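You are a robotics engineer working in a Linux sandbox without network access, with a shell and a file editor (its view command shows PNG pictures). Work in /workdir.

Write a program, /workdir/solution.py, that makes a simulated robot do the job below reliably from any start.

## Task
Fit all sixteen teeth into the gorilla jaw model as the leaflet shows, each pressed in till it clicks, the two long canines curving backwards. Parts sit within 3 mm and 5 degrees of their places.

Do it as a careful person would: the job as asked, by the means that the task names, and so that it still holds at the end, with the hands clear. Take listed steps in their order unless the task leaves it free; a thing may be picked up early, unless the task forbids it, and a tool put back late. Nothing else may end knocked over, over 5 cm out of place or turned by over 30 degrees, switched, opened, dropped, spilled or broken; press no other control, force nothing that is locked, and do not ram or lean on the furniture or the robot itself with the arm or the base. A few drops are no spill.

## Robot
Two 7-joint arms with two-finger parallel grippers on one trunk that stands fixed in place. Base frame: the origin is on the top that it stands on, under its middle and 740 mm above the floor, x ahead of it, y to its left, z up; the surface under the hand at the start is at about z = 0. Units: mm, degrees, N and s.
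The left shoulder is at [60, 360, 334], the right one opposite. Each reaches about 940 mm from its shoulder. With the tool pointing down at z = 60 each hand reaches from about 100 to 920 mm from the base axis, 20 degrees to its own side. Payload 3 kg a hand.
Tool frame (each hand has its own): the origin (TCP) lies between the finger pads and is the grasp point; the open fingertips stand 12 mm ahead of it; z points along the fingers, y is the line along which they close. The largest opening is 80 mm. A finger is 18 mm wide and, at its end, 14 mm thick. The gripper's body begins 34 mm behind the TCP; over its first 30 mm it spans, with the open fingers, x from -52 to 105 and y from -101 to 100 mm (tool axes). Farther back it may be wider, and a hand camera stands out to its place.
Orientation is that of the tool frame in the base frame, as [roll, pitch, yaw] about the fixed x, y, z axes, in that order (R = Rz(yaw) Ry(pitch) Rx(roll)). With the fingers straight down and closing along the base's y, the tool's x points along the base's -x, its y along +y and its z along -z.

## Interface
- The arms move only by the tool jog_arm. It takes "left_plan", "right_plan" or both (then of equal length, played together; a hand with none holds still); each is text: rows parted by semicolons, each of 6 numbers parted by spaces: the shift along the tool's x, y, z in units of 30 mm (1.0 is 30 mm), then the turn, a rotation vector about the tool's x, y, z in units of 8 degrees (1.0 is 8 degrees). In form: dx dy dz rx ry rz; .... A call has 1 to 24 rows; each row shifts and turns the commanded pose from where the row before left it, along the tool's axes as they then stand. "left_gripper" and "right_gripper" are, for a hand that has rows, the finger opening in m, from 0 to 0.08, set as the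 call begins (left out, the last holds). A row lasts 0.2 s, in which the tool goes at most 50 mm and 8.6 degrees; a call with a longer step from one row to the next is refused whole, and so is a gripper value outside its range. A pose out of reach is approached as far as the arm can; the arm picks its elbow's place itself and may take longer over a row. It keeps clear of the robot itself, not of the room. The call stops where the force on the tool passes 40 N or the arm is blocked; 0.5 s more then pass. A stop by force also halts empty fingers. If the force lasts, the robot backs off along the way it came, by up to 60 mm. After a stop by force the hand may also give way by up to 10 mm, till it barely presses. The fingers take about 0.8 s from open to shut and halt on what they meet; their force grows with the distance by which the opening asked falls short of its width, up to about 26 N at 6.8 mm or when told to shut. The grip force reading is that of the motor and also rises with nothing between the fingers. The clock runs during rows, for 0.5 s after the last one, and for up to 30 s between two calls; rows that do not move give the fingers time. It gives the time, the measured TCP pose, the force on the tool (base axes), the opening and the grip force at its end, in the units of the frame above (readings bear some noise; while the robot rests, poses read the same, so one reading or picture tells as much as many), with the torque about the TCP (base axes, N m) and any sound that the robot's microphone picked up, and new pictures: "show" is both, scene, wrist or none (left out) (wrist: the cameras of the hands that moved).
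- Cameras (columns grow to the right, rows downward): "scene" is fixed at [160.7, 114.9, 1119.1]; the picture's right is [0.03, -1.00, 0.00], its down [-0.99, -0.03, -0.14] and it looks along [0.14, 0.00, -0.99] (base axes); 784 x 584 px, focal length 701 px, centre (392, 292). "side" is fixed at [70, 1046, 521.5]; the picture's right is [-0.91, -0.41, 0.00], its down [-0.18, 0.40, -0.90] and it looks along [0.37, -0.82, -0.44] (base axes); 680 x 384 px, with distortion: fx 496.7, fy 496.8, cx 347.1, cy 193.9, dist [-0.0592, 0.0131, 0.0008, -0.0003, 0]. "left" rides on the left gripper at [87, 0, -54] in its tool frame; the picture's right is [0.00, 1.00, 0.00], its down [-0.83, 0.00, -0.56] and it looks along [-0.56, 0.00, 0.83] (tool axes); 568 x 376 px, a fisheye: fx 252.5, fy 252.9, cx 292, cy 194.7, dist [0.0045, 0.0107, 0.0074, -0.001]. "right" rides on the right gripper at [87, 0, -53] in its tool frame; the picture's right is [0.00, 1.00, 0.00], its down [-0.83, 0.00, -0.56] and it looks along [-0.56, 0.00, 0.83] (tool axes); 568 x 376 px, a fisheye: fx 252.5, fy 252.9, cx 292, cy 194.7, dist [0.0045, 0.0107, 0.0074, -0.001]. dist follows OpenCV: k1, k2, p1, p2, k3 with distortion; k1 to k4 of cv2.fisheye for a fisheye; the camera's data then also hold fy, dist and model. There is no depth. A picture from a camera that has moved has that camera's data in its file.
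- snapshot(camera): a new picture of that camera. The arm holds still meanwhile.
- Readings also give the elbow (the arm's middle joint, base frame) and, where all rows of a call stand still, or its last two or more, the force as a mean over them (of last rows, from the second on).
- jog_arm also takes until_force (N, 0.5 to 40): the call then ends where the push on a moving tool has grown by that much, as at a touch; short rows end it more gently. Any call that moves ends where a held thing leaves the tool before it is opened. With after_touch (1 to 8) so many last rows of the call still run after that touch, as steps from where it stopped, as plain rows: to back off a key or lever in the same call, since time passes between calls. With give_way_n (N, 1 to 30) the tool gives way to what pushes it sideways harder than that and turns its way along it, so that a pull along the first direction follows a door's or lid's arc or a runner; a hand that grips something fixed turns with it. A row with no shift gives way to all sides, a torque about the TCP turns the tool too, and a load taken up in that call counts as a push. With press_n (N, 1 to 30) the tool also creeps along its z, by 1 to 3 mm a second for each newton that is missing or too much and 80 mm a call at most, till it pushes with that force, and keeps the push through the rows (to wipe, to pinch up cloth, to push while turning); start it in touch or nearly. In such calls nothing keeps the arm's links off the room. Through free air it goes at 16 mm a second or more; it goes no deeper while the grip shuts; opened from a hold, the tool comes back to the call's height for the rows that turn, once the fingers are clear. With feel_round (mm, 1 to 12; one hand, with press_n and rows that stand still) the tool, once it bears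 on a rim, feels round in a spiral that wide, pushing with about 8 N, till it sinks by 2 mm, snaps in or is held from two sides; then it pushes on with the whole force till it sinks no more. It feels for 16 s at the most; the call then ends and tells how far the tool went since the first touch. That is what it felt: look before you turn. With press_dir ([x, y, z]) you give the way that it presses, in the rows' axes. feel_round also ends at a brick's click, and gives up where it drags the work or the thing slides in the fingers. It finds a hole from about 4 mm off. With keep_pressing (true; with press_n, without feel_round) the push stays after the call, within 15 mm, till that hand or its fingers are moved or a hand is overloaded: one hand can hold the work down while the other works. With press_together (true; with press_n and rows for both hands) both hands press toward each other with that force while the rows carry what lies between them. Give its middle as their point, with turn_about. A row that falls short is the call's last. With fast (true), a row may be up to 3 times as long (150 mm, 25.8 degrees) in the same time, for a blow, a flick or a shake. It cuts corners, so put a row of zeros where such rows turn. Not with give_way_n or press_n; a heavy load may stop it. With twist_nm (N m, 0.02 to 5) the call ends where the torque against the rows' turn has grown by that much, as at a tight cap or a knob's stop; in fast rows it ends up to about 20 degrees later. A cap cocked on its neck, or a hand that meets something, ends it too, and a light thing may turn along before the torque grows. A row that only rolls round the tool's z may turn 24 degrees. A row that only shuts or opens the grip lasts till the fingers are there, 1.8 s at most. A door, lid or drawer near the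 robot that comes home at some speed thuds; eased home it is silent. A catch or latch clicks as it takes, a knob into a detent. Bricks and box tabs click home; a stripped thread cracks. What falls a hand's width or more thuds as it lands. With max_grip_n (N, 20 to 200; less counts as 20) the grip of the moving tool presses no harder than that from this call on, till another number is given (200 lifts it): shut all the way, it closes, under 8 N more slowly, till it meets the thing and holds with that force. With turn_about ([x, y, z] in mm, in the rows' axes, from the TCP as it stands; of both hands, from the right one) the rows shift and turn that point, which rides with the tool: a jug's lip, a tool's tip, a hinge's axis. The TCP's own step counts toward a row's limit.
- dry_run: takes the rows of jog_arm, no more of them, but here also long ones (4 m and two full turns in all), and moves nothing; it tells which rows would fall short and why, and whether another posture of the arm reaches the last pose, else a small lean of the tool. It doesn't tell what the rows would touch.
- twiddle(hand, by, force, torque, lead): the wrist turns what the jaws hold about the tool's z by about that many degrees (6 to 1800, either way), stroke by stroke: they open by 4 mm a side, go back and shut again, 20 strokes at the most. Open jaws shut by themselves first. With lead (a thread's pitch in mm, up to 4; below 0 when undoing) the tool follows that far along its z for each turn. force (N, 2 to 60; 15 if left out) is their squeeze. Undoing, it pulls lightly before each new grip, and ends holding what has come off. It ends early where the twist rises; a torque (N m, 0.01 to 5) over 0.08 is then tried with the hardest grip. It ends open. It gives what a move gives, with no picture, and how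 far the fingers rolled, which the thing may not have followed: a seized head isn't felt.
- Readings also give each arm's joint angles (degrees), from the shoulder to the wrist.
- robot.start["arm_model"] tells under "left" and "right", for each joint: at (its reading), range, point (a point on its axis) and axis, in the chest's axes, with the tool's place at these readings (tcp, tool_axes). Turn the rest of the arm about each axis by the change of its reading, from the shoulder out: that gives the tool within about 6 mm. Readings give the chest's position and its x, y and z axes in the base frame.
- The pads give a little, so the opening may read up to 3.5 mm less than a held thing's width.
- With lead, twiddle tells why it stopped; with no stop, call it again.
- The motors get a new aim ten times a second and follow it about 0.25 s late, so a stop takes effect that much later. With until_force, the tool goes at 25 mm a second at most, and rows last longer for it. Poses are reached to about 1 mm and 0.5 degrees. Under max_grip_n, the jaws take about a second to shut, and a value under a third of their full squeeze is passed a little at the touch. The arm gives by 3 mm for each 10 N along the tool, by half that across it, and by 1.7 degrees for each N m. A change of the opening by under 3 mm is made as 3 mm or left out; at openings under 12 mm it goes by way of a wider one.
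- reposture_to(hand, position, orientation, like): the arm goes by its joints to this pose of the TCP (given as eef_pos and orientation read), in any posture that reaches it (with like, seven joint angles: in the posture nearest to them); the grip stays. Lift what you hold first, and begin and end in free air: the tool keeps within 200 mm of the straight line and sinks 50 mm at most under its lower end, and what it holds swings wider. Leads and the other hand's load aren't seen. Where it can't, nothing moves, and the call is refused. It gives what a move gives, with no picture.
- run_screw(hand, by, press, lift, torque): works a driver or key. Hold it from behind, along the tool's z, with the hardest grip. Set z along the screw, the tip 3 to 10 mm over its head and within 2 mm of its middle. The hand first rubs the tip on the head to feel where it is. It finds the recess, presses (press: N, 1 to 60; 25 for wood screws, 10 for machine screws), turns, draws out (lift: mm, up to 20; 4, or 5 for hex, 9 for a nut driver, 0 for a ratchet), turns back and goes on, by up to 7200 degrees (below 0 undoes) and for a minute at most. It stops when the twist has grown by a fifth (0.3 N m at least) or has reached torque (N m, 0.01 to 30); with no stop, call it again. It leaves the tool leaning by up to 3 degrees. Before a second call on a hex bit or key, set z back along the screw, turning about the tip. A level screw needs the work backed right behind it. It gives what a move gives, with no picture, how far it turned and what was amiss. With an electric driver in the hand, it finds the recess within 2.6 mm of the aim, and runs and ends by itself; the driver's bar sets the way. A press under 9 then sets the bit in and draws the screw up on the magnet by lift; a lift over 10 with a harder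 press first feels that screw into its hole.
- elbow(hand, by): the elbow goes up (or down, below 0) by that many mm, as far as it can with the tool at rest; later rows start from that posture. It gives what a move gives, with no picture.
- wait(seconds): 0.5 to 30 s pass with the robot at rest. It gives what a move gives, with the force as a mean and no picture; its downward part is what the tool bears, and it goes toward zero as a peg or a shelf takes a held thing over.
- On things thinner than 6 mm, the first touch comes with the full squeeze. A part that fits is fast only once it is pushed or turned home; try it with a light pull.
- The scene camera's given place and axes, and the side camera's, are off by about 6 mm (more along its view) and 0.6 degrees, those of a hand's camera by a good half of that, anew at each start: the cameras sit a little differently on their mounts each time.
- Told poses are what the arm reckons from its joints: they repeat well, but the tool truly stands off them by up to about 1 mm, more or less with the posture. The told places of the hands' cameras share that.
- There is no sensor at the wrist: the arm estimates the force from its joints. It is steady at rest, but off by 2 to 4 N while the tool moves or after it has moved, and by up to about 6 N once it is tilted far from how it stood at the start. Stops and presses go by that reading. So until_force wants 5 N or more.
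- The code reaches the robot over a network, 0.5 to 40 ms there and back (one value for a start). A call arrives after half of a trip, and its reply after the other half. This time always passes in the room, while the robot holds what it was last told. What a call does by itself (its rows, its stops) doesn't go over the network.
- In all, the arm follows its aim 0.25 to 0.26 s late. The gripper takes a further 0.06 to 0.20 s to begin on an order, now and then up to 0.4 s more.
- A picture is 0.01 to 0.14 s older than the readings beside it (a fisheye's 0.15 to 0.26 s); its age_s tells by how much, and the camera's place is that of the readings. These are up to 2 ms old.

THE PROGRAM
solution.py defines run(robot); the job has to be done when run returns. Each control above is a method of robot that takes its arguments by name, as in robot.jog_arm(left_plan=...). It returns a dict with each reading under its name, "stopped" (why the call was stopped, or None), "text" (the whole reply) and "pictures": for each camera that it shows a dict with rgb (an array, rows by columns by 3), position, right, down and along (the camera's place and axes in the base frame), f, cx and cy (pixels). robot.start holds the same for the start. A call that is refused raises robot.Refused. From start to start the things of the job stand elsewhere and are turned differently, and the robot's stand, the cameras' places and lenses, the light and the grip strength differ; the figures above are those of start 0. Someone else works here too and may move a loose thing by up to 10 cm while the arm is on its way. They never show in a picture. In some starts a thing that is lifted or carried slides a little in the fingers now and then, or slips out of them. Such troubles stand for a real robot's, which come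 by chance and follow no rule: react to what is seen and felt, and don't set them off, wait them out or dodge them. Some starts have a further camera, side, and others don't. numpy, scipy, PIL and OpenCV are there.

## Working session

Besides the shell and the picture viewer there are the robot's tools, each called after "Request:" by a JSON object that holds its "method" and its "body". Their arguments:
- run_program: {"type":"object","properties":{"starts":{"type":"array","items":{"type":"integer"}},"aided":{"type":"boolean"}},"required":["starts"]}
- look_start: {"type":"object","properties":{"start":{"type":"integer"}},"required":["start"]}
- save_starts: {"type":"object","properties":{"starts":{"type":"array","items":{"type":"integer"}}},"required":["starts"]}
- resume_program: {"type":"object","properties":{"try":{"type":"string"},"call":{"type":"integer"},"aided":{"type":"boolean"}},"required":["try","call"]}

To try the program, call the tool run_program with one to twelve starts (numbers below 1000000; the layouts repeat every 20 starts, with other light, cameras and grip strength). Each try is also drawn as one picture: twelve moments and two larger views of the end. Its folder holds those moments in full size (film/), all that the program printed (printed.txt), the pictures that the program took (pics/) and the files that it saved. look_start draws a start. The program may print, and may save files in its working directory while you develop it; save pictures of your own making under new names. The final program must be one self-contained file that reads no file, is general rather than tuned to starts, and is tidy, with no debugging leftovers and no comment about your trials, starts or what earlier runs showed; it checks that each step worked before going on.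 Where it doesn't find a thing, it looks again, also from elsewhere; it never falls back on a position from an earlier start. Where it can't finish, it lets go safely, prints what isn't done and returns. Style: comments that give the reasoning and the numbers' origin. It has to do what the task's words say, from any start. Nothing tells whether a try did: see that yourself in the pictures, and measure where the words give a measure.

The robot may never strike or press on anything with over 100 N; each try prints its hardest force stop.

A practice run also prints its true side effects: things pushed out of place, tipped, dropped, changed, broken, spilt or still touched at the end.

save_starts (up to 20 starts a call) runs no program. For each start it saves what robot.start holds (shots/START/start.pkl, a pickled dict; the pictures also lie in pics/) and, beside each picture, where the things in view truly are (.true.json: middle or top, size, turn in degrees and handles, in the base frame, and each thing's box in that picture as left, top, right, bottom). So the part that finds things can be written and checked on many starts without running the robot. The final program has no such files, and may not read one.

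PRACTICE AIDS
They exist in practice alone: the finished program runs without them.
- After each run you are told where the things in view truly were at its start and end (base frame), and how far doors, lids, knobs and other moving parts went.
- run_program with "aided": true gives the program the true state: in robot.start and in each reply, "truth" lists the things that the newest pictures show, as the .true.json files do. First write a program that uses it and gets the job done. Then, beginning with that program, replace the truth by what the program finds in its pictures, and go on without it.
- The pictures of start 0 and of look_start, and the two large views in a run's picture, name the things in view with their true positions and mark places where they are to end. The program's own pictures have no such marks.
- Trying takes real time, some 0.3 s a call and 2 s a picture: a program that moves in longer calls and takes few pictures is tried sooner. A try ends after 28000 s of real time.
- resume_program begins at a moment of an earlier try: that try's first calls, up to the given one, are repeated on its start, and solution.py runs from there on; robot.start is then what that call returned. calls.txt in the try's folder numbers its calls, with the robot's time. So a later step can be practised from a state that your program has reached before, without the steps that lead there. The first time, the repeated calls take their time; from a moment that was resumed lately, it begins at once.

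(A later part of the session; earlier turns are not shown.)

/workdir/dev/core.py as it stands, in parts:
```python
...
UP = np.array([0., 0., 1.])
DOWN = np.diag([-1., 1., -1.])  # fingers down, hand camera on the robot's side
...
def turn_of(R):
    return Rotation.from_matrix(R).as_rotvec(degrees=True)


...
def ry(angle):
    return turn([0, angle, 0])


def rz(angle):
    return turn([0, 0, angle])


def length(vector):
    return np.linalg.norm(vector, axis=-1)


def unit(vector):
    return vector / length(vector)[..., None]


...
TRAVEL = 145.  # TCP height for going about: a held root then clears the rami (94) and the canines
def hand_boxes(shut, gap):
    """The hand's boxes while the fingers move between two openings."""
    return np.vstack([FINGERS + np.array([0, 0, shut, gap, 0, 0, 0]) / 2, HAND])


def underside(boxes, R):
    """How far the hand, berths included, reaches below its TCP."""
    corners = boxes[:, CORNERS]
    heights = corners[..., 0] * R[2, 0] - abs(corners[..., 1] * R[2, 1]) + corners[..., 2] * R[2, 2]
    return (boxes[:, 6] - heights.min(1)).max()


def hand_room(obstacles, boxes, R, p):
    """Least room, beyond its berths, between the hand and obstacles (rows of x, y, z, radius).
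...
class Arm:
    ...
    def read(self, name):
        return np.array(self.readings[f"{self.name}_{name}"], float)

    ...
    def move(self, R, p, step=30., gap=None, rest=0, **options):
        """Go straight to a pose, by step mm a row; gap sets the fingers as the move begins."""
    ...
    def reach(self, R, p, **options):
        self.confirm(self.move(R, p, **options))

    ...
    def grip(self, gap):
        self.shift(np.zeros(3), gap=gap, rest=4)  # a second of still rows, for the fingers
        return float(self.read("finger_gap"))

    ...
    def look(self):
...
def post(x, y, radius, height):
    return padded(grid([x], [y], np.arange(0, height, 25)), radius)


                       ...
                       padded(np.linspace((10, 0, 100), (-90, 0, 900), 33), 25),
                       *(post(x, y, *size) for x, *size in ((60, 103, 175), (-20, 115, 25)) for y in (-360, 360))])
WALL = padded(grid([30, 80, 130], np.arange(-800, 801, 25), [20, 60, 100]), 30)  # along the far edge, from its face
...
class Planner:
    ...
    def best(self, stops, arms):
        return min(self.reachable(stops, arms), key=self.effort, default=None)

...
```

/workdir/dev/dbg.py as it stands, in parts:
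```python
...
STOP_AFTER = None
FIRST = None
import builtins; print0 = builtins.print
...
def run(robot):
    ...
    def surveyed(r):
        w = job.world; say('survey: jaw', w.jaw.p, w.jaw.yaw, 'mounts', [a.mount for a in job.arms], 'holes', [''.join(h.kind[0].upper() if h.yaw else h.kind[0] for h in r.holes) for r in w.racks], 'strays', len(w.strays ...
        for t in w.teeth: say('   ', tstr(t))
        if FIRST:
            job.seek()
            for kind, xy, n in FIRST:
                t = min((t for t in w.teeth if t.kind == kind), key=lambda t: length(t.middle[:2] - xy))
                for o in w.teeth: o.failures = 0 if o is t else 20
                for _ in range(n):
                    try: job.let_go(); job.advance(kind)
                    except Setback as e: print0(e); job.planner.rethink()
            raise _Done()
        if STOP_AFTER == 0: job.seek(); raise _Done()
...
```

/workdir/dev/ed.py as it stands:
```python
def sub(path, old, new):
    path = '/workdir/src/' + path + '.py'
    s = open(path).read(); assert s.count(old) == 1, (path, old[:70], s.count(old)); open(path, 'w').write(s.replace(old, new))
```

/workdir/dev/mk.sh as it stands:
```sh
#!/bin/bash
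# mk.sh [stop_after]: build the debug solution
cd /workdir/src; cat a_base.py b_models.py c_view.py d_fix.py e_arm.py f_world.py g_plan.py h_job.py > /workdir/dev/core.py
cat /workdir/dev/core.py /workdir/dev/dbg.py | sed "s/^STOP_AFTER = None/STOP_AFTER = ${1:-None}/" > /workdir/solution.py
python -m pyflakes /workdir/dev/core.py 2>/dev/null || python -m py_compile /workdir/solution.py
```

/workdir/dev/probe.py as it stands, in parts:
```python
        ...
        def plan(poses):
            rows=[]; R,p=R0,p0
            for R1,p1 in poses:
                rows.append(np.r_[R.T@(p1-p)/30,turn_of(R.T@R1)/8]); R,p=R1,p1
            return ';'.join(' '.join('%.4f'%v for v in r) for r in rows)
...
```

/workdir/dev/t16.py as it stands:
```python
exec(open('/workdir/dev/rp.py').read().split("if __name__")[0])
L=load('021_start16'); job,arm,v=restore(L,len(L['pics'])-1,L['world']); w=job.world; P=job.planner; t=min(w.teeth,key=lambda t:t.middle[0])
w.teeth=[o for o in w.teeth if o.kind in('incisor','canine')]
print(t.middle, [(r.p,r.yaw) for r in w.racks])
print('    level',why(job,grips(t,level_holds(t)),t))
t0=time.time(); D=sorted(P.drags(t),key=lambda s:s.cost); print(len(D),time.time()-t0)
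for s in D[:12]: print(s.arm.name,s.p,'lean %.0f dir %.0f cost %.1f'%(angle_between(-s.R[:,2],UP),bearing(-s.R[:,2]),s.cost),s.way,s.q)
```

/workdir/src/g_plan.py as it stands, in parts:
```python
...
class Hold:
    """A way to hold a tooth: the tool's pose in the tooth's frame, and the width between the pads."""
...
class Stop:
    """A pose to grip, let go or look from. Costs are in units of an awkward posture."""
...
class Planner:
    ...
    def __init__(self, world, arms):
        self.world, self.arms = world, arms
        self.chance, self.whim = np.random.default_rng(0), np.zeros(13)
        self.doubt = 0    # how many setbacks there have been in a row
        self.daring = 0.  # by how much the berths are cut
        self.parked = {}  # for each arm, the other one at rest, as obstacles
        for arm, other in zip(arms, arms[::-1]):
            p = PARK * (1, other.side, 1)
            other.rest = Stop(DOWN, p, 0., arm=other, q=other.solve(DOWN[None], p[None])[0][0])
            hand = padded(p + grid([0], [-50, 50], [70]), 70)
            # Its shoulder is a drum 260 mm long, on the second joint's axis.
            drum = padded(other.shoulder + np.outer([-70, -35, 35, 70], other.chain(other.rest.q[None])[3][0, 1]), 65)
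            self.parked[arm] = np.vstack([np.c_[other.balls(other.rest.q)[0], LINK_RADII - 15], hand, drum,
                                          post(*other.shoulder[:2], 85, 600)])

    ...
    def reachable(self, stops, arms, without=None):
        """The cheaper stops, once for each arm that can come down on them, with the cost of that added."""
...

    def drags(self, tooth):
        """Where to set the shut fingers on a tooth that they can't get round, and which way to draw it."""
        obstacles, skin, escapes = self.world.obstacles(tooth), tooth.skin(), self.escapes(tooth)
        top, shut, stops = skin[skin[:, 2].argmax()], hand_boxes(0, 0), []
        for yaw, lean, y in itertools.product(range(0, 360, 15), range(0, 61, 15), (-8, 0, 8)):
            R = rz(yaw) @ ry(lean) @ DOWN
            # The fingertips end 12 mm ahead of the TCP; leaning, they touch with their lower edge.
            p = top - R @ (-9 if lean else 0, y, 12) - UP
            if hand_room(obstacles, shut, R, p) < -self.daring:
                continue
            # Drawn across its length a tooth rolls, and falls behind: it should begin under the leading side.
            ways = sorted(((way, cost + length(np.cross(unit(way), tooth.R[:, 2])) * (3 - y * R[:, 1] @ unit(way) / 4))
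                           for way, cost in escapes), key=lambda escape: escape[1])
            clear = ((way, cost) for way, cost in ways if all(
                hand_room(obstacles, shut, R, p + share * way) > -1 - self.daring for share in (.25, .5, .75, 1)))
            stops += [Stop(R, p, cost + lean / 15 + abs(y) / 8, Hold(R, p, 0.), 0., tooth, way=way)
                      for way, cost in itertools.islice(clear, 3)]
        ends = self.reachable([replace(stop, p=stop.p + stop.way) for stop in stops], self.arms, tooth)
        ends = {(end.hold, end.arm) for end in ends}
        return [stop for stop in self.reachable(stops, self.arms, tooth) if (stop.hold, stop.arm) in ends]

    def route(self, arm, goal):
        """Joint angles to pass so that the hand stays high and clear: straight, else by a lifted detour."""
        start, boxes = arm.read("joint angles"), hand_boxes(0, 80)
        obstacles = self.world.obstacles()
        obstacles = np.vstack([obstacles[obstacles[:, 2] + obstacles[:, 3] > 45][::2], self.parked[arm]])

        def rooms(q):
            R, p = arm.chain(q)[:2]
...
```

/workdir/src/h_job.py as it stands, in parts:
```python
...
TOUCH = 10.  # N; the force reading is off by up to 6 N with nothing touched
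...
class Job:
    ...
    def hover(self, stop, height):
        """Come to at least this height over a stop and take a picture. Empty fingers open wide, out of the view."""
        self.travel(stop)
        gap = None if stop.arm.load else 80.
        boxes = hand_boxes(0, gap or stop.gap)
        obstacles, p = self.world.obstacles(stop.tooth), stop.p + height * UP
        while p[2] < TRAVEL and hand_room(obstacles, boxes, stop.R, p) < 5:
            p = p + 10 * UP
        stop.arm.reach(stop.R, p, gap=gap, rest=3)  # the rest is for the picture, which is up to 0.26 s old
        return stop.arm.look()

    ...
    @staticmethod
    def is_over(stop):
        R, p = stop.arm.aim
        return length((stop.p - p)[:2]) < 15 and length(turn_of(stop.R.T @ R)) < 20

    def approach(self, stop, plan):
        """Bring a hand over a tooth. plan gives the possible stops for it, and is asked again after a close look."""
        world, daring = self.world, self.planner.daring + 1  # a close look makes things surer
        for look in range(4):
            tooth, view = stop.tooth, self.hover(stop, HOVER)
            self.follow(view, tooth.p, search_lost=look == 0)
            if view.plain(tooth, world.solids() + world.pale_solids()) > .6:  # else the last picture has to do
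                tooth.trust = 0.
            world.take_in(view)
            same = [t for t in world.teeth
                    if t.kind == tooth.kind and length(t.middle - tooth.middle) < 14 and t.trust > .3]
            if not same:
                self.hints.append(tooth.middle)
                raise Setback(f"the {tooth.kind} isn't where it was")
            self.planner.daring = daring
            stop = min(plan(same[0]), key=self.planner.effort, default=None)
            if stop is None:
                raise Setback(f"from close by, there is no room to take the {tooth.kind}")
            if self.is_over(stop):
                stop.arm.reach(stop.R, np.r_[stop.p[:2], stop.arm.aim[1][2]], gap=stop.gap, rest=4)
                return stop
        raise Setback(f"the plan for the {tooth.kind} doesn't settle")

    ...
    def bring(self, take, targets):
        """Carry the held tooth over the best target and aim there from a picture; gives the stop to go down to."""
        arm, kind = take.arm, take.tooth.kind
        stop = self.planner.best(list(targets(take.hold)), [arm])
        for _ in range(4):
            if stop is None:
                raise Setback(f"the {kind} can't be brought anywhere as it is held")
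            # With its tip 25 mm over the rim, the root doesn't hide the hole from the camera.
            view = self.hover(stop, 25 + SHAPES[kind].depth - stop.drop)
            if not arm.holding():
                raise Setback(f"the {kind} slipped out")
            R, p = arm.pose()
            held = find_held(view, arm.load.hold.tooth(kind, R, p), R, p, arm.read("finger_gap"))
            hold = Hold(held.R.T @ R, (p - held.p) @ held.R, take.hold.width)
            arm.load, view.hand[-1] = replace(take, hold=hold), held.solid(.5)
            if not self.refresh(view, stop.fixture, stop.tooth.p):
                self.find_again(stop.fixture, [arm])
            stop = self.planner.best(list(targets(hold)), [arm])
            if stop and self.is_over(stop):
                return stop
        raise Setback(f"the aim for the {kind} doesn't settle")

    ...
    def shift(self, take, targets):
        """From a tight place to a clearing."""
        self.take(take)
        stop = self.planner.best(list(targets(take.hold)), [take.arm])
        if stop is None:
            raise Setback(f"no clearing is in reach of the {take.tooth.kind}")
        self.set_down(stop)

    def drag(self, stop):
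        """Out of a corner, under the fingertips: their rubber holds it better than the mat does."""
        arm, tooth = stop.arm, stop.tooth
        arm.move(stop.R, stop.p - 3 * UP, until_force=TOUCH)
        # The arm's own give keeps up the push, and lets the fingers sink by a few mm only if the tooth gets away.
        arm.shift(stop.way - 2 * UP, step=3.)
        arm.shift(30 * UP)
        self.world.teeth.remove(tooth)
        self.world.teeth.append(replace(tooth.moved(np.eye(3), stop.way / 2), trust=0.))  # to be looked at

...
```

```bash
cd /workdir; for f in $(grep -l "== drag" runs/*/log.txt); do echo $f; grep -A14 "== drag" $f | grep -E "^==|jog_arm|SETB" | cut -c1-150 | head -24; done | head -150
```

```text
runs/009_start0/log.txt
== drag molar mid=[319.1 337.1  13.4] tilt=75 head=-114 floor=0.0 trust=0.82 fail=0 t=514 cpu=75
   [307] jog_arm left p=[199.6 -59.5 145.4] F=[-0.4 -0.4  0.2] gap=38.4 heard=None stop=None
!! SETBACK drag the right arm can't go there: it found no way there; nothing moved
== drag molar mid=[319.1 337.1  13.4] tilt=75 head=-114 floor=0.0 trust=0.82 fail=0 t=535 cpu=84
!! SETBACK drag the right arm can't go there: it found no way there; nothing moved
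== drag molar mid=[319.1 337.1  13.4] tilt=75 head=-114 floor=0.0 trust=0.82 fail=0 t=535 cpu=93
!! SETBACK drag the right arm can't go there: it found no way there; nothing moved
== drag molar mid=[319.1 337.1  13.4] tilt=75 head=-114 floor=0.0 trust=0.82 fail=0 t=535 cpu=102
!! SETBACK drag the right arm can't go there: it found no way there; nothing moved
== drag molar mid=[319.1 337.1  13.4] tilt=75 head=-114 floor=0.0 trust=0.82 fail=0 t=535 cpu=111
!! SETBACK drag the right arm can't go there: it found no way there; nothing moved
== drag molar mid=[319.1 337.1  13.4] tilt=75 head=-114 floor=0.0 trust=0.82 fail=0 t=535 cpu=120
!! SETBACK drag the right arm can't go there: it found no way there; nothing moved
== drag molar mid=[319.1 337.1  13.4] tilt=75 head=-114 floor=0.0 trust=0.82 fail=0 t=535 cpu=130
!! SETBACK drag the right arm can't go there: it found no way there; nothing moved
== drag molar mid=[319.1 337.1  13.4] tilt=75 head=-114 floor=0.0 trust=0.82 fail=0 t=535 cpu=140
!! SETBACK drag the right arm can't go there: it found no way there; nothing moved
== drag molar mid=[319.1 337.1  13.4] tilt=75 head=-114 floor=0.0 trust=0.82 fail=0 t=535 cpu=149
!! SETBACK drag the right arm can't go there: it found no way there; nothing moved
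== drag molar mid=[319.1 337.1  13.4] tilt=75 head=-114 floor=0.0 trust=0.82 fail=0 t=535 cpu=159
!! SETBACK drag the right arm can't go there: it found no way there; nothing moved
== drag molar mid=[319.1 337.1  13.4] tilt=75 head=-114 floor=0.0 trust=0.82 fail=0 t=535 cpu=168
!! SETBACK drag the right arm can't go there: it found no way there; nothing moved
== drag molar mid=[319.1 337.1  13.4] tilt=75 head=-114 floor=0.0 trust=0.82 fail=0 t=535 cpu=178
runs/013_start0/log.txt
== drag molar mid=[320.  336.7  13.5] tilt=74 head=-114 floor=0.0 trust=1.63 fail=1 t=488 cpu=49
   [305] jog_arm right p=[279.4  90.9 143.9] F=[ 1.4 -0.1 -0.2] gap=32.5 heard=None stop=None
   [307] jog_arm right p=[319.3 256.2 151.2] F=[ 2.3  1.1 -1.5] gap=32.5 heard=None stop=None
   [308] jog_arm right p=[322.5 283.8 149. ] F=[3.4 1.1 0.7] gap=32.5 heard=None stop=None
   [309] jog_arm right p=[324.5 309.1 147.6] F=[0.4 0.3 0.4] gap=32.5 heard=None stop=None
   [310] jog_arm right p=[321.4 332.8 145. ] F=[ 1.8  1.7 -0.9] gap=32.5 heard=None stop=None
   [311] jog_arm right p=[322.  332.4  86.9] F=[ 2.6  0.4 -0.8] gap=80.0 heard=None stop=None
   [313] jog_arm right p=[316.  334.6  87. ] F=[ 1.2  0.9 -0.2] gap=0.0 heard=None stop=None
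   [314] jog_arm right p=[316.2 335.6  39.4] F=[1.9 0.5 5.2] gap=0.0 heard=None stop=None
   [315] jog_arm right p=[277.3 344.6  30.2] F=[2.  0.9 0.6] gap=0.0 heard=None stop=None
!! SETBACK look_at the right arm didn't get to its aim
!! SETBACK look_at the right arm didn't get to its aim
!! SETBACK look_at the right arm didn't get to its aim
== drag molar mid=[300.6 341.2  14.2] tilt=75 head=-113 floor=0.0 trust=0.00 fail=3 t=537 cpu=66
   [339] jog_arm right p=[277.4 345.3 125.8] F=[ 0.7  1.  -2.4] gap=0.0 heard=None stop=None
!! SETBACK advance the right arm didn't get to its aim
== shift molar mid=[300.6 341.2  14.2] tilt=75 head=-113 floor=0.0 trust=0.00 fail=4 t=544 cpu=70
!! SETBACK advance the right arm didn't get to its aim
== drag molar mid=[300.6 341.2  14.2] tilt=75 head=-113 floor=0.0 trust=0.00 fail=5 t=549 cpu=79
   [341] jog_arm right p=[277.4 345.3 125.8] F=[ 0.7  1.  -2.4] gap=0.0 heard=None stop=None
!! SETBACK advance the right arm didn't get to its aim
== drag molar mid=[300.6 341.2  14.2] tilt=75 head=-113 floor=0.0 trust=0.00 fail=6 t=558 cpu=88
   [342] jog_arm right p=[277.4 345.3 125.8] F=[ 0.8  1.1 -2.4] gap=0.0 heard=None stop=None
!! SETBACK advance the right arm didn't get to its aim
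runs/015_start0/log.txt
== drag premolar mid=[474.8 387.   10.7] tilt=79 head=-86 floor=0.0 trust=1.52 fail=1 t=859 cpu=82
   [519] jog_arm right p=[325.4  98.9 144.2] F=[0.4 1.4 0. ] gap=29.8 heard=None stop=None
   [523] jog_arm left p=[471.9 386.5  81.2] F=[0.  0.9 0.9] gap=80.0 heard=None stop=None
   [525] jog_arm left p=[472.6 388.3  81.1] F=[0.1 0.2 0.3] gap=0.0 heard=None stop=None
   [526] jog_arm left p=[473.1 387.3  33.4] F=[-1.3  0.2  3. ] gap=0.0 heard=None stop=stopped in row 2 (left hand): the force on the tool changed by 
   [527] jog_arm left p=[503.9 413.9  38. ] F=[ 2.4 -4.8  8.9] gap=0.0 heard=None stop=None
!! SETBACK look_at the left arm didn't get to its aim
== stand_up premolar mid=[489.5 403.3  11.8] tilt=78 head=-49 floor=0.0 trust=0.50 fail=2 t=908 cpu=87
runs/017_start3/log.txt
== drag premolar mid=[437.7 515.5  10.4] tilt=78 head=-60 floor=0.0 trust=1.89 fail=1 t=972 cpu=172
   [524] jog_arm left p=[456.  533.4 144.8] F=[ 0.  -1.7  0.8] gap=79.9 heard=None stop=None
   [526] jog_arm left p=[435.3 514.2  81.2] F=[-0.5 -0.9  1.3] gap=79.9 heard=None stop=None
   [528] jog_arm left p=[435.3 514.2  81.2] F=[-0.5 -0.7  1.2] gap=0.0 heard=None stop=None
   [529] jog_arm left p=[435.7 513.4  33.7] F=[ 0.5 -0.9  0.7] gap=0.0 heard=None stop=stopped in row 2 (left hand): the force on the tool changed by 
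   [530] jog_arm left p=[408.7 540.3  34.5] F=[ 4.5 -5.2  9.7] gap=0.0 heard=None stop=None
   [531] jog_arm left p=[405.2 541.7  59.8] F=[ 0.  -0.2 -1.7] gap=0.0 heard=None stop=None
== shift premolar mid=[414.1 539.9  10.6] tilt=77 head=-60 floor=0.0 trust=0.90 fail=1 t=1007 cpu=181
== stand_up premolar mid=[380.  660.   10.6] tilt=77 head=60 floor=0.0 trust=0.50 fail=2 t=1036 cpu=185
runs/017_start6/log.txt
== drag canine mid=[492.7 -30.   12. ] tilt=96 head=31 floor=0.0 trust=1.33 fail=1 t=1188 cpu=182
   [662] jog_arm left p=[377.1 -47.4 145.2] F=[-1.1 -0.2 -1.4] gap=79.6 heard=None stop=None
   [667] jog_arm right p=[492.7 -33.1  84.6] F=[ 0.8 -0.8  1.7] gap=79.9 heard=None stop=None
   [669] jog_arm right p=[492.3 -32.3  84.4] F=[ 1.  -1.6  0.7] gap=0.0 heard=None stop=None
   [670] jog_arm right p=[492.4 -32.   36.3] F=[1.3 0.2 1.5] gap=0.0 heard=None stop=stopped in row 2 (right hand): the force on the tool changed by a
   [671] jog_arm right p=[455.1 -31.1  37.2] F=[4.4 0.5 9.2] gap=0.0 heard=None stop=None
   [672] jog_arm right p=[451.7 -32.7  62.1] F=[1.3 0.5 0.9] gap=0.0 heard=None stop=None
== shift incisor mid=[526.8 -50.    7.7] tilt=87 head=159 floor=0.0 trust=1.34 fail=1 t=1230 cpu=188
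runs/018_start10/log.txt
== drag molar mid=[282.7 248.5  13.4] tilt=66 head=-86 floor=0.0 trust=1.54 fail=1 t=560 cpu=96
   [313] jog_arm right p=[294.9 141.2 144.1] F=[ 1.1 -0.2  2. ] gap=32.6 heard=None stop=None
   [315] jog_arm right p=[282.6 247.3  87.3] F=[ 0.5 -0.4  1.3] gap=79.6 heard=None stop=None
   [317] jog_arm right p=[283.2 246.4  87.1] F=[0.2 2.  2.2] gap=0.0 heard=None stop=None
   [318] jog_arm right p=[282.6 246.6  39.7] F=[0.3 0.9 3.7] gap=0.0 heard=None stop=stopped in row 2 (right hand): the force on the tool changed by a
   [319] jog_arm right p=[242.3 246.5  40.9] F=[1.7 2.2 7.3] gap=0.0 heard=None stop=None
   [320] jog_arm right p=[242.6 244.9  67.2] F=[0.8 0.8 0.7] gap=0.0 heard=None stop=None
== stand_up molar mid=[260.  251.8  14.6] tilt=70 head=-113 floor=0.0 trust=0.94 fail=2 t=598 cpu=102
runs/019_start15/log.txt
== drag incisor mid=[356.6 432.1   8.4] tilt=94 head=91 floor=0.0 trust=0.67 fail=2 t=1138 cpu=161
   [641] jog_arm left p=[346.9 430.8 117.4] F=[-3.9 -0.4  1.3] gap=79.6 heard=None stop=None
   [642] jog_arm left p=[476.6 490.8 144.7] F=[-2.9 -1.7  3.3] gap=79.6 heard=None stop=None
   [645] jog_arm left p=[351.1 429.3  80.4] F=[ 0.5 -0.2  3.5] gap=79.6 heard=None stop=None
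   [647] jog_arm left p=[350.4 429.   80.5] F=[ 1.7 -0.1  3.3] gap=0.0 heard=None stop=None
   [648] jog_arm left p=[350.7 428.8  31.3] F=[ 0.5 -1.5  2.8] gap=0.0 heard=None stop=stopped in row 2 (left hand): the force on the tool changed by 
   [649] jog_arm left p=[351.  468.5  32.4] F=[ 1.5 -9.3 10.5] gap=0.0 heard=None stop=None
   [650] jog_arm left p=[350.3 469.1  59.9] F=[-0.1 -0.2  1.2] gap=0.0 heard=None stop=None
== shift incisor mid=[359.1 461.    7.7] tilt=87 head=93 floor=0.0 trust=0.40 fail=1 t=1171 cpu=170
runs/019_start17/log.txt
== drag canine mid=[382.9 370.8  12.3] tilt=95 head=-173 floor=0.0 trust=1.57 fail=1 t=1532 cpu=251
   [839] jog_arm right p=[331.2  48.  144.6] F=[-0.1 -1.7 -1.2] gap=30.6 heard=None stop=None
   [842] jog_arm right p=[387.5 376.   87.6] F=[-0.6 -0.3  2.4] gap=80.0 heard=None stop=None
   [844] jog_arm right p=[387.9 379.5  87.3] F=[-0.5 -0.4  0.9] gap=0.0 heard=None stop=None
   [845] jog_arm right p=[388.6 380.2  38.3] F=[-0.7 -2.   8.1] gap=0.0 heard=None stop=None
   [846] jog_arm right p=[411.4 403.5  14.8] F=[ 0.4 -1.1  2.4] gap=0.0 heard=None stop=stopped in row 19 (right hand): the force on the tool passed i
   [847] jog_arm right p=[411.6 403.2  44.9] F=[-0.6 -0.5 -0.2] gap=0.0 heard=None stop=None
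== drag canine mid=[376.8 367.1  12.1] tilt=104 head=-177 floor=0.0 trust=0.95 fail=1 t=1580 cpu=265
   [860] jog_arm right p=[383.4 372.   87.2] F=[-0.9 -0.1  0.9] gap=79.6 heard=None stop=None
   [862] jog_arm right p=[383.7 374.8  87.7] F=[ 1.1 -0.3  0.5] gap=0.0 heard=None stop=None
   [863] jog_arm right p=[384.9 375.9  39.1] F=[ 0.2 -1.   8. ] gap=0.0 heard=None stop=None
   [864] jog_arm right p=[398.2 399.6  14.9] F=[-1.6 -1.4  1.6] gap=0.1 heard=None stop=stopped in row 16 (right hand): the force on the tool passed i
   [865] jog_arm right p=[398.4 399.8  44.1] F=[ 1.3 -0.7  0.3] gap=0.0 heard=None stop=None
== shift canine mid=[370.9 367.9  12.1] tilt=96 head=174 floor=0.0 trust=0.98 fail=1 t=1625 cpu=276
runs/019_start19/log.txt
== drag incisor mid=[360.2  91.8   8.1] tilt=93 head=24 floor=0.0 trust=0.97 fail=2 t=1415 cpu=234
   [784] jog_arm left p=[199.9 -41.6 145. ] F=[ 0.5 -1.1 -1.2] gap=23.8 heard=None stop=None
   [789] jog_arm right p=[356.5  88.   79.9] F=[1.2 1.6 0.2] gap=79.8 heard=None stop=None
   [791] jog_arm right p=[356.5  87.9  79.8] F=[1.2 1.6 0.2] gap=0.0 heard=None stop=None
   [792] jog_arm right p=[357.1  88.6  30.9] F=[-0.1 -0.2  0.5] gap=0.0 heard=None stop=stopped in row 2 (right hand): the force on the tool changed b
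   [793] jog_arm right p=[322.6 108.8  17.6] F=[ 1.4  1.1 -1.6] gap=0.0 heard=None stop=None
   [794] jog_arm right p=[322.6 108.7  48.1] F=[ 0.9  0.3 -0.1] gap=0.0 heard=None stop=None
runs/019_start23/log.txt
== drag canine mid=[344.2 431.4  11.5] tilt=96 head=91 floor=0.0 trust=1.22 fail=1 t=1474 cpu=217
   [809] jog_arm right p=[311.4  84.6 145.2] F=[ 0.2 -2.5 -1.2] gap=31.3 heard=None stop=None
   [813] jog_arm left p=[345.3 430.9  87.2] F=[ 0.1  0.9 -1. ] gap=79.6 heard=None stop=None
   [815] jog_arm left p=[344.5 431.3  87.2] F=[ 0.3  0.7 -1.3] gap=0.0 heard=None stop=None
   [816] jog_arm left p=[344.8 431.5  39. ] F=[ 0.8 -0.6  0.4] gap=0.0 heard=None stop=stopped in row 2 (left hand): the force on the tool changed by 
   [817] jog_arm left p=[345.5 470.6  39.4] F=[ 1.2 -3.4  9.5] gap=0.0 heard=None stop=None
   [818] jog_arm left p=[344.4 471.4  65.7] F=[ 0.3  0.5 -1. ] gap=0.0 heard=None stop=None
== drag canine mid=[343.8 470.4  11.8] tilt=104 head=90 floor=0.0 trust=0.79 fail=1 t=1510 cpu=231
   [824] jog_arm left p=[342.  466.2  88.4] F=[ 0.7 -1.  -1.4] gap=79.6 heard=None stop=None
   [826] jog_arm left p=[341.9 466.9  88.2] F=[-0.3  0.7 -0.7] gap=0.0 heard=None stop=None
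   [827] jog_arm left p=[341.7 466.6  39.6] F=[-1.4 -0.4 -1. ] gap=0.0 heard=None stop=stopped in row 2 (left hand): the force on the tool changed by 
   [828] jog_arm left p=[343.4 506.   39.4] F=[-1.2 -3.2  9.3] gap=0.0 heard=None stop=None
   [829] jog_arm left p=[341.9 506.6  65.2] F=[ 0.9 -0.6 -2.8] gap=0.0 heard=None stop=None
== shift canine mid=[345.7 510.1  11.9] tilt=105 head=91 floor=0.0 trust=0.91 fail=1 t=1544 cpu=244
runs/019_start28/log.txt
== drag incisor mid=[273.6 431.2   8.3] tilt=94 head=155 floor=0.0 trust=1.13 fail=1 t=1319 cpu=202
   [737] jog_arm right p=[274.2 150.  144.5] F=[-1.1 -1.3 -0.2] gap=23.4 heard=None stop=None
   [742] jog_arm left p=[274.3 429.8  81. ] F=[1.3 0.4 0.3] gap=80.1 heard=None stop=None
   [744] jog_arm left p=[275.2 429.3  80.7] F=[1.1 1.2 0. ] gap=0.0 heard=None stop=None
   [745] jog_arm left p=[274.2 429.2  32. ] F=[0.7 0.9 1.3] gap=0.0 heard=None stop=stopped in row 2 (left hand): the force on the tool changed by as 
   [746] jog_arm left p=[274.2 470.   22.4] F=[ 2.3 -0.3 -0.2] gap=0.0 heard=None stop=None
   [747] jog_arm left p=[274.4 470.1  52.2] F=[ 1.6  0.2 -1.2] gap=0.0 heard=None stop=None
runs/020_start16/log.txt
== drag incisor mid=[179.6 344.7   7.7] tilt=87 head=-108 floor=0.0 trust=0.71 fail=1 t=84 cpu=28 MB=308
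   [67] jog_arm right p=[177.6 324.7  80.6] F=[ 0.7 -0.2 -1.4] gap=80.0 heard=None stop=None
!! SETBACK advance from close by, there is no room to take the incisor
== shift incisor mid=[177.9 345.4   8.5] tilt=92 head=-113 floor=0.0 trust=1.43 fail=2 t=114 cpu=69 MB=308
!! SETBACK advance the right arm didn't get to its aim
== shift incisor mid=[178.5 345.7   8.4] tilt=93 head=-113 floor=0.0 trust=1.54 fail=3 t=153 cpu=110 MB=308
```

```bash
cd /workdir; python - <<'EOF'
import sys; sys.path.insert(0,'/workdir/dev')
from ed import sub
s=open('/workdir/src/g_plan.py').read()
a=s.index('    def drags(self, tooth):'); b=s.index('        ends = self.reachable([replace(stop, p=stop.p + stop.way)')
new='''    def drags(self, tooth):
        """Where to set the shut fingers on a tooth that they can't get round, and which way to draw it.

        Upright, their rubber ends press on its top and hold it better than the mat does.
        Leaning, they reach past its top and rake it towards the wrist, which is surer.
        """
        obstacles, skin, escapes = self.world.obstacles(tooth), tooth.skin(), self.escapes(tooth)
        top, shut, stops = skin[skin[:, 2].argmax()], hand_boxes(0, 0), []
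        stances = [(0, -9), *itertools.product(range(15, 61, 15), (3, 9))]  # the lean, and how far past the top
        for yaw, (lean, past), aside in itertools.product(range(0, 360, 15), stances, (-8, 0, 8)):
            level, R, slope = rz(yaw) @ DOWN, rz(yaw) @ ry(lean) @ DOWN, np.tan(np.radians(lean)) + 1e-6
            # The fingertips' lower edge sinks till the tooth meets their end or their face, and 3 mm more to press.
            edge = top + level @ (past, aside, 0)
            x, y, z = ((skin - edge) @ level).T
            p = edge - R @ (-9, 0, 12)
            sink = min((z + np.maximum(x * slope, -x / slope))[abs(y) < 14].min() + 3,
                       top[2] - tooth.floor - 3, p[2] - underside(shut, R) - .1)
            p = p - sink * UP
            if sink < 2 or hand_room(obstacles, shut, R, p) < -self.daring:
                continue
            # Under a mere push a tooth that is drawn across its length rolls, and falls behind.
            ways = sorted(((way, cost + (2 + 3 * length(np.cross(unit(way), tooth.R[:, 2]))) * np.exp(1 - sink / 3))
                           for way, cost in escapes if not lean or unit(way) @ level[:, 0] < -.6), key=lambda w: w[1])
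            clear = ((way, cost) for way, cost in ways if all(
                hand_room(obstacles, shut, R, p + share * way) > -1 - self.daring for share in (.25, .5, .75, 1)))
            stops += [Stop(R, p, cost + lean / 30 + abs(aside) / 8 + lean * (1 + unit(way) @ level[:, 0]) / 10,
                           Hold(R, p, 0.), 0., tooth, way=way) for way, cost in itertools.islice(clear, 2)]
'''
open('/workdir/src/g_plan.py','w').write(s[:a]+new+s[b:])
sub('g_plan','post(*other.shoulder[:2], 85, 600)','post(*other.shoulder[:2], 88, 600)')
sub('f_world','((60, 103, 175), (-20, 115, 25))','((60, 104, 175), (-20, 115, 25))')
sub('h_job','''        """Out of a corner, under the fingertips: their rubber holds it better than the mat does."""
        arm, tooth = stop.arm, stop.tooth
        arm.move(stop.R, stop.p - 3 * UP, until_force=TOUCH)
        # The arm's own give keeps up the push, and lets the fingers sink by a few mm only if the tooth gets away.
        arm.shift(stop.way - 2 * UP, step=3.)
''','''        """Out of a corner, under the fingertips. The arm's own give keeps up the push."""
        arm, tooth = stop.arm, stop.tooth
        if arm.move(stop.R, stop.p, until_force=TOUCH)["stopped"]:  # the hand then gives way till it barely presses
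            arm.shift(-2.5 * UP)
        arm.shift(stop.way, step=3.)
''')
s=open('/workdir/src/h_job.py').read()
a=s.index('        gap = None if stop.arm.load else 80.'); b=s.index('        return stop.arm.look()')
new='''        arm, obstacles, p = stop.arm, self.world.obstacles(stop.tooth), stop.p + height * UP
        boxes = hand_boxes(0, stop.gap if arm.load else 80.)
        roomy = [p + more * UP for more in np.arange(0, max(TRAVEL - p[2], 1), 10)
                 if hand_room(obstacles, boxes, stop.R, p + more * UP) > 3]
        if not roomy and not arm.load:  # beside something tall, they get no wider than the stop has them
            arm.grip(stop.gap)
        # The rest is for the picture, which is up to 0.26 s old.
        arm.reach(stop.R, (roomy or [p])[0], gap=80. if roomy and not arm.load else None, rest=3)
'''
s=s[:a]+new+s[b:].replace('return stop.arm.look()','return arm.look()',1)
open('/workdir/src/h_job.py','w').write(s)
EOF
bash dev/mk.sh; python dev/t16.py
```

```text
[177.7 345.9   8.4] [(array([408. , 250.2,  -0.2]), np.float64(83.99764566171532)), (array([ 407.7, -269.6,   -0.3]), np.float64(95.12032084089304))]
    level n=804 room=0 (max -9.6)
4 0.8481049537658691
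right [186.1 351.9  27.4] lean 60 dir -45 cost 15.2 [ 28.3 -28.3   0. ] [54.  42.4 11.5 94.4 73.  51.7 53.3]
right [186.1 351.9  27.4] lean 60 dir -45 cost 15.3 [ 34.6 -20.    0. ] [54.  42.4 11.5 94.4 73.  51.7 53.3]
left [186.1 351.9  27.4] lean 60 dir -45 cost 15.9 [ 28.3 -28.3   0. ] [ 27.4  -0.5   0.  158.9 -15.3  80.8  -6.5]
left [186.1 351.9  27.4] lean 60 dir -45 cost 16.0 [ 34.6 -20.    0. ] [ 27.4  -0.5   0.  158.9 -15.3  80.8  -6.5]
```

```bash
cd /workdir; sed -i "s/^FIRST = None/FIRST = [('incisor',(180,348),5)]/" solution.py; (python dev/t12.py 1 60 > /tmp/t12a.txt 2>&1 &)
```

```text
(no output)
```

Request:
{"method": "run_program", "body": {"starts": [16], "aided": true}}

```text
start 16: the program ran to its end; ended at 257 s after 100 calls; force stops 0; side effects: none; picture: runs/026_start16/film.png
truly, at the start (base frame, mm): gorilla jaw model middle [354.0, -12.0, 47.0], turned 91.0 degrees; molar tooth middle [449.0, 361.0, 11.0], turned -143.0 degrees; incisor tooth middle [496.0, 250.0, 7.0], turned 134.0 degrees; canine tooth middle [248.0, 351.0, 11.0], turned -147.0 degrees; premolar tooth middle [509.0, 284.0, 10.0], turned -42.0 degrees; molar tooth middle [451.0, 112.0, 12.0], turned -42.0 degrees; incisor tooth middle [180.0, 348.0, 9.0], turned -23.0 degrees; molar tooth middle [276.0, 158.0, 12.0], turned -137.0 degrees; premolar tooth middle [481.0, 174.0, 10.0], turned -95.0 degrees; molar tooth middle [335.0, -321.0, 11.0], turned 112.0 degrees; premolar tooth middle [535.0, -183.0, 10.0], turned 55.0 degrees; incisor tooth middle [472.0, -169.0, 7.0], turned -96.0 degrees; molar tooth middle [435.0, -413.0, 11.0], turned 96.0 degrees; premolar tooth middle [295.0, -371.0, 10.0], turned -27.0 degrees; canine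 tooth middle [291.0, -275.0, 11.0], turned 138.0 degrees; molar tooth middle [301.0, -180.0, 11.0], turned 108.0 degrees
truly, at the end (base frame, mm): gorilla jaw model middle [354.0, -12.0, 47.0], turned 91.0 degrees; molar tooth middle [449.0, 361.0, 11.0], turned -143.0 degrees; incisor tooth middle [496.0, 250.0, 7.0], turned 134.0 degrees; canine tooth middle [248.0, 351.0, 11.0], turned -147.0 degrees; premolar tooth middle [509.0, 284.0, 10.0], turned -42.0 degrees; molar tooth middle [451.0, 112.0, 12.0], turned -42.0 degrees; incisor tooth middle [201.0, 329.0, 9.0], turned 138.0 degrees; molar tooth middle [276.0, 158.0, 12.0], turned -137.0 degrees; premolar tooth middle [481.0, 174.0, 10.0], turned -95.0 degrees; molar tooth middle [335.0, -321.0, 11.0], turned 112.0 degrees; premolar tooth middle [535.0, -183.0, 10.0], turned 55.0 degrees; incisor tooth middle [472.0, -169.0, 7.0], turned -96.0 degrees; molar tooth middle [435.0, -413.0, 11.0], turned 96.0 degrees; premolar tooth middle [295.0, -371.0, 10.0], turned -27.0 degrees; canine tooth middle [291.0, -275.0, 11.0], turned 138.0 degrees; molar tooth middle [301.0, -180.0, 11.0], turned 108.0 degrees
the incisor isn't where it was
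the incisor isn't where it was
the incisor isn't where it was
calls 100 pics 23 fitted 0 cpu 157 MB 342
```

```bash
cd /workdir; d=$(ls -d runs/*_start16 | tail -1); sed -n '/^==/,$p' $d/log.txt | cut -c1-200; grep -c ^ok /tmp/t12a.txt; grep -v ^ok /tmp/t12a.txt
```

```text
== drag incisor mid=[180.5 344.6   8.5] tilt=94 head=-114 floor=0.0 trust=0.71 fail=1 t=88 cpu=29 MB=308
   [63] reposture_to left p=[575.7 378.9 306.1] F=[-1.2 -0.5 -1.4] gap=80.0 heard=None stop=None
   [64] reposture_to left p=[380.3 619.4 330.2] F=[ 1.2 -2.6 -1.9] gap=80.0 heard=None stop=None
   [65] reposture_to right p=[ 601.8 -167.5  263.3] F=[-0.2 -1.6 -0.1] gap=80.0 heard=None stop=None
   [66] reposture_to right p=[267.4 326.6 145.3] F=[ 0.9 -1.1 -1. ] gap=80.0 heard=None stop=None
   [67] jog_arm right p=[266.  326.6 145.2] F=[ 0.3 -0.8 -1.6] gap=0.0 heard=None stop=None
   [68] jog_arm right p=[184.  345.8  77.1] F=[ 1.1  0.6 -1.4] gap=0.0 heard=None stop=None
   [69] pic 18 right
   [70] jog_arm right p=[184.  345.8  77.1] F=[ 1.   0.6 -1.3] gap=0.0 heard=None stop=None
   [71] jog_arm right p=[183.7 346.6  30.3] F=[-1.3  0.5  5.6] gap=0.0 heard=None stop=None
   [72] jog_arm right p=[218.6 325.4  27.8] F=[ 0.1  0.5 -1.1] gap=0.0 heard=None stop=None
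   [73] jog_arm right p=[218.4 325.1  57.8] F=[ 2.1  1.1 -2.2] gap=0.0 heard=None stop=None
== drag incisor mid=[197.8 334.6   8.5] tilt=94 head=-114 floor=0.0 trust=0.00 fail=2 t=131 cpu=51 MB=308
   [74] jog_arm right p=[218.3 325.2 107.5] F=[-0.6 -1.3 -2.2] gap=0.0 heard=None stop=None
   [75] jog_arm right p=[262.1 312.  145.3] F=[ 0.8  0.1 -1.8] gap=0.0 heard=None stop=None
   [76] reposture_to right p=[271.2 306.6 144.9] F=[ 1.4 -0.7  0.3] gap=0.0 heard=None stop=None
   [77] jog_arm right p=[271.  306.7 144.7] F=[1.4 0.  0.2] gap=0.0 heard=None stop=None
   [78] jog_arm right p=[199.8 334.2  77.4] F=[ 1.4  0.7 -1.2] gap=0.0 heard=None stop=None
   [79] pic 19 right
!! SETBACK advance the incisor isn't where it was
== drag incisor mid=[197.8 334.6   8.5] tilt=94 head=-114 floor=0.0 trust=0.00 fail=3 t=159 cpu=72 MB=308
   [80] jog_arm right p=[199.7 333.7 127. ] F=[ 0.7  0.  -0.7] gap=0.0 heard=None stop=None
   [81] jog_arm right p=[270.5 306.8 145.1] F=[ 0.7  1.3 -1.5] gap=0.0 heard=None stop=None
   [82] reposture_to right p=[261.6 314.  144.9] F=[ 0.4 -0.5 -1.1] gap=0.0 heard=None stop=None
   [83] jog_arm right p=[194.1 330.1  76.4] F=[ 0.2 -0.3 -2.2] gap=79.6 heard=None stop=None
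   [84] pic 20 right
!! SETBACK advance the incisor isn't where it was
== drag incisor mid=[177.4 346.1   8.6] tilt=93 head=-114 floor=0.0 trust=1.42 fail=1 t=185 cpu=138 MB=308
   [85] jog_arm right p=[193.5 330.1 127.3] F=[ 0.2 -0.6 -2.3] gap=79.6 heard=None stop=None
   [86] jog_arm right p=[260.9 313.4 144.8] F=[-0.4  0.8 -2.8] gap=79.6 heard=None stop=None
   [87] reposture_to right p=[271.7 331.9 145.2] F=[-0.1 -0.1 -0.7] gap=79.6 heard=None stop=None
   [88] jog_arm right p=[271.9 332.  145. ] F=[-0.2 -0.1 -1. ] gap=0.0 heard=None stop=None
   [89] jog_arm right p=[184.8 352.8  76.2] F=[-0.1  0.  -1.6] gap=0.0 heard=None stop=None
   [90] pic 21 right
   [91] jog_arm right p=[184.9 352.8  76.2] F=[-0.1  0.1 -1.6] gap=0.0 heard=None stop=None
   [92] jog_arm right p=[184.7 353.7  29.3] F=[0.3 0.9 2.8] gap=0.0 heard=None stop=None
   [93] jog_arm right p=[213.  324.2  27. ] F=[ 1.2  0.3 -1.7] gap=0.0 heard=None stop=None
   [94] jog_arm right p=[213.2 324.3  56.8] F=[ 1.2 -0.5 -1.7] gap=0.0 heard=None stop=None
== drag incisor mid=[191.5 331.9   8.6] tilt=93 head=-114 floor=0.0 trust=0.00 fail=2 t=233 cpu=157 MB=308
   [95] jog_arm right p=[213.2 323.9 107.3] F=[ 1.3  0.6 -2.6] gap=0.0 heard=None stop=None
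   [96] jog_arm right p=[264.7 305.7 145.4] F=[-0.7  0.3 -1.1] gap=0.0 heard=None stop=None
   [97] reposture_to right p=[264.9 308.1 145. ] F=[1.  0.8 0. ] gap=0.0 heard=None stop=None
   [98] jog_arm right p=[265.1 308.1 145.1] F=[1.  0.8 0. ] gap=0.0 heard=None stop=None
   [99] jog_arm right p=[192.8 333.3  76.5] F=[ 0.3 -0.2 -1.9] gap=0.0 heard=None stop=None
   [100] pic 22 right
!! SETBACK advance the incisor isn't where it was
37
```

```bash
cd /workdir; grep -c ^ok /tmp/t12a.txt; grep -v ^ok /tmp/t12a.txt; python dev/rp.py 026_start16 18,19,20,22 2 1.25
```

```text
55
```

View /workdir/v/o.png

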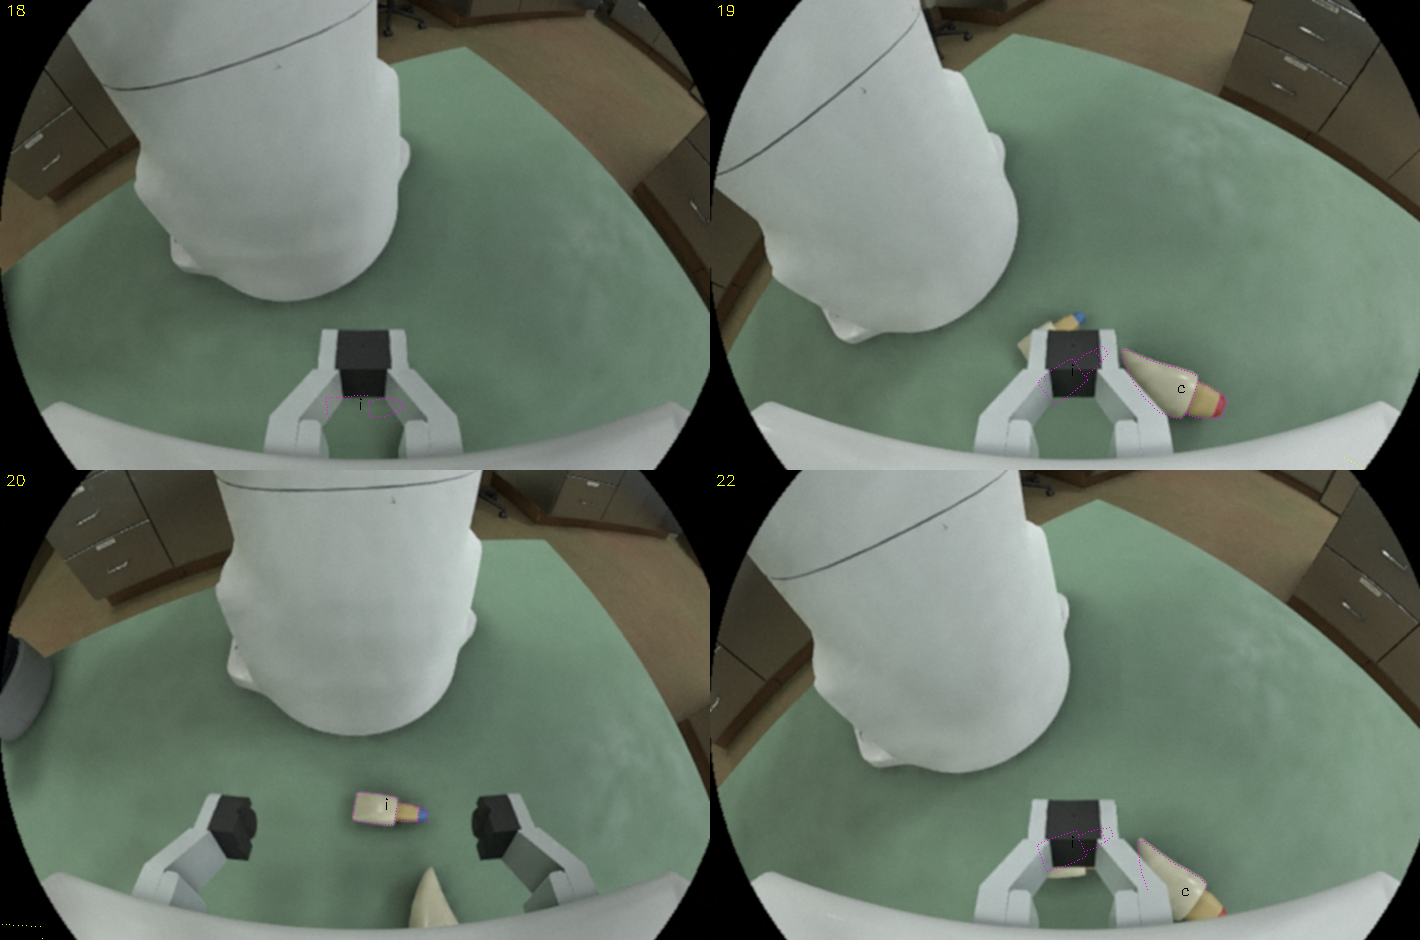

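```bash
cd /workdir; python - <<'EOF'
import sys; sys.path.insert(0,'/workdir/dev')
from ed import sub
s=open('/workdir/src/h_job.py').read()
a=s.index('        arm, obstacles, p = stop.arm, self.world.obstacles(stop.tooth)'); b=s.index('        return arm.look()')
new='''        arm, obstacles, p = stop.arm, self.world.obstacles(stop.tooth), stop.p + height * UP
        boxes = hand_boxes(0, stop.gap if arm.load else 80.)
        # Where they have no room for that, the hand stays higher up, or else further back.
        places = [p + more * UP - back * stop.R[:, 2] * (1, 1, 0)
                  for back in (0, 15, 30, 45) for more in np.arange(0, max(TRAVEL - p[2], 1), 10)]
        p = next((place for place in places if hand_room(obstacles, boxes, stop.R, place) > 3), places[-1])
        arm.reach(stop.R, p, gap=None if arm.load else 80., rest=3)  # a picture is up to 0.26 s old
'''
open('/workdir/src/h_job.py','w').write(s[:a]+new+s[b:])
sub('h_job','''    def is_over(stop):
        R, p = stop.arm.aim
        return length((stop.p - p)[:2]) < 15 and length(turn_of(stop.R.T @ R)) < 20
''','''    def alike(stop, other):
        """So that a picture taken for the one serves for the other."""
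        return stop.arm is other.arm and length((stop.p - other.p)[:2]) < 15 and length(turn_of(stop.R.T @ other.R)) < 20
''')
sub('h_job','''            stop = min(plan(same[0]), key=self.planner.effort, default=None)
''','''            before, stop = stop, min(plan(same[0]), key=self.planner.effort, default=None)
''')
sub('h_job','''            if self.is_over(stop):
                stop.arm.reach(stop.R, np.r_[stop.p[:2], stop.arm.aim[1][2]], gap=stop.gap, rest=4)
''','''            if self.alike(stop, before):
                stop.arm.grip(stop.gap)
                stop.arm.reach(stop.R, np.r_[stop.p[:2], stop.arm.aim[1][2]])
''')
sub('h_job','''            stop = self.planner.best(list(targets(hold)), [arm])
            if stop and self.is_over(stop):
''','''            before, stop = stop, self.planner.best(list(targets(hold)), [arm])
            if stop and self.alike(stop, before):
''')
EOF
sed -i 's/try: job.let_go(); job.advance(kind)/try: job.let_go(); job.seek(); job.advance(kind)/' dev/dbg.py
grep -n "def hover" -A14 src/h_job.py; grep -c ^ok /tmp/t12a.txt; grep -v ^ok /tmp/t12a.txt; grep drag /tmp/t12a.txt
```

```text
66:    def hover(self, stop, height):
67-        """Come to at least this height over a stop and take a picture. Empty fingers open wide, out of the view."""
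68-        self.travel(stop)
69-        arm, obstacles, p = stop.arm, self.world.obstacles(stop.tooth), stop.p + height * UP
70-        boxes = hand_boxes(0, stop.gap if arm.load else 80.)
71-        # Where they have no room for that, the hand stays higher up, or else further back.
72-        places = [p + more * UP - back * stop.R[:, 2] * (1, 1, 0)
73-                  for back in (0, 15, 30, 45) for more in np.arange(0, max(TRAVEL - p[2], 1), 10)]
74-        p = next((place for place in places if hand_room(obstacles, boxes, stop.R, place) > 3), places[-1])
75-        arm.reach(stop.R, p, gap=None if arm.load else 80., rest=3)  # a picture is up to 0.26 s old
76-        return arm.look()
77-
78-    def look_at(self, point, arms, distance=250., azimuth=0., slope=85.):
79-        """A picture of a point, from as near this direction as an arm can go."""
80-        stops = [Stop(*looking(point, distance + back, azimuth + aside, slope - flatter),
60
ok   7 start1 molar [ 489. -437.] t180 h45 ['drag15', 'stand'] 14s
ok   8 start5 molar [533.  16.] t180 h-75 ['drag30', 'shift', 'stand'] 20s
ok   9 start9 molar [ 182. -333.] t66 h-60 ['drag60', 'shift', 'stand'] 20s
ok   27 start8 molar [517. 382.] t180 h60 ['drag15', 'shift', 'stand'] 25s
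ok   32 start6 canine [429. -51.] t96 h150 ['drag15', 'shift', 'stand'] 13s
ok   37 start5 premolar [358. 453.] t80 h-165 ['drag15', 'shift', 'stand'] 15s
ok   54 start4 molar [ 341. -290.] t180 h-90 ['drag15', 'stand'] 10s
```

```bash
cd /workdir; bash dev/mk.sh; grep -n "^FIRST\|^STOP_AFTER" solution.py
```

```text
1953:STOP_AFTER = None
1954:FIRST = None
```

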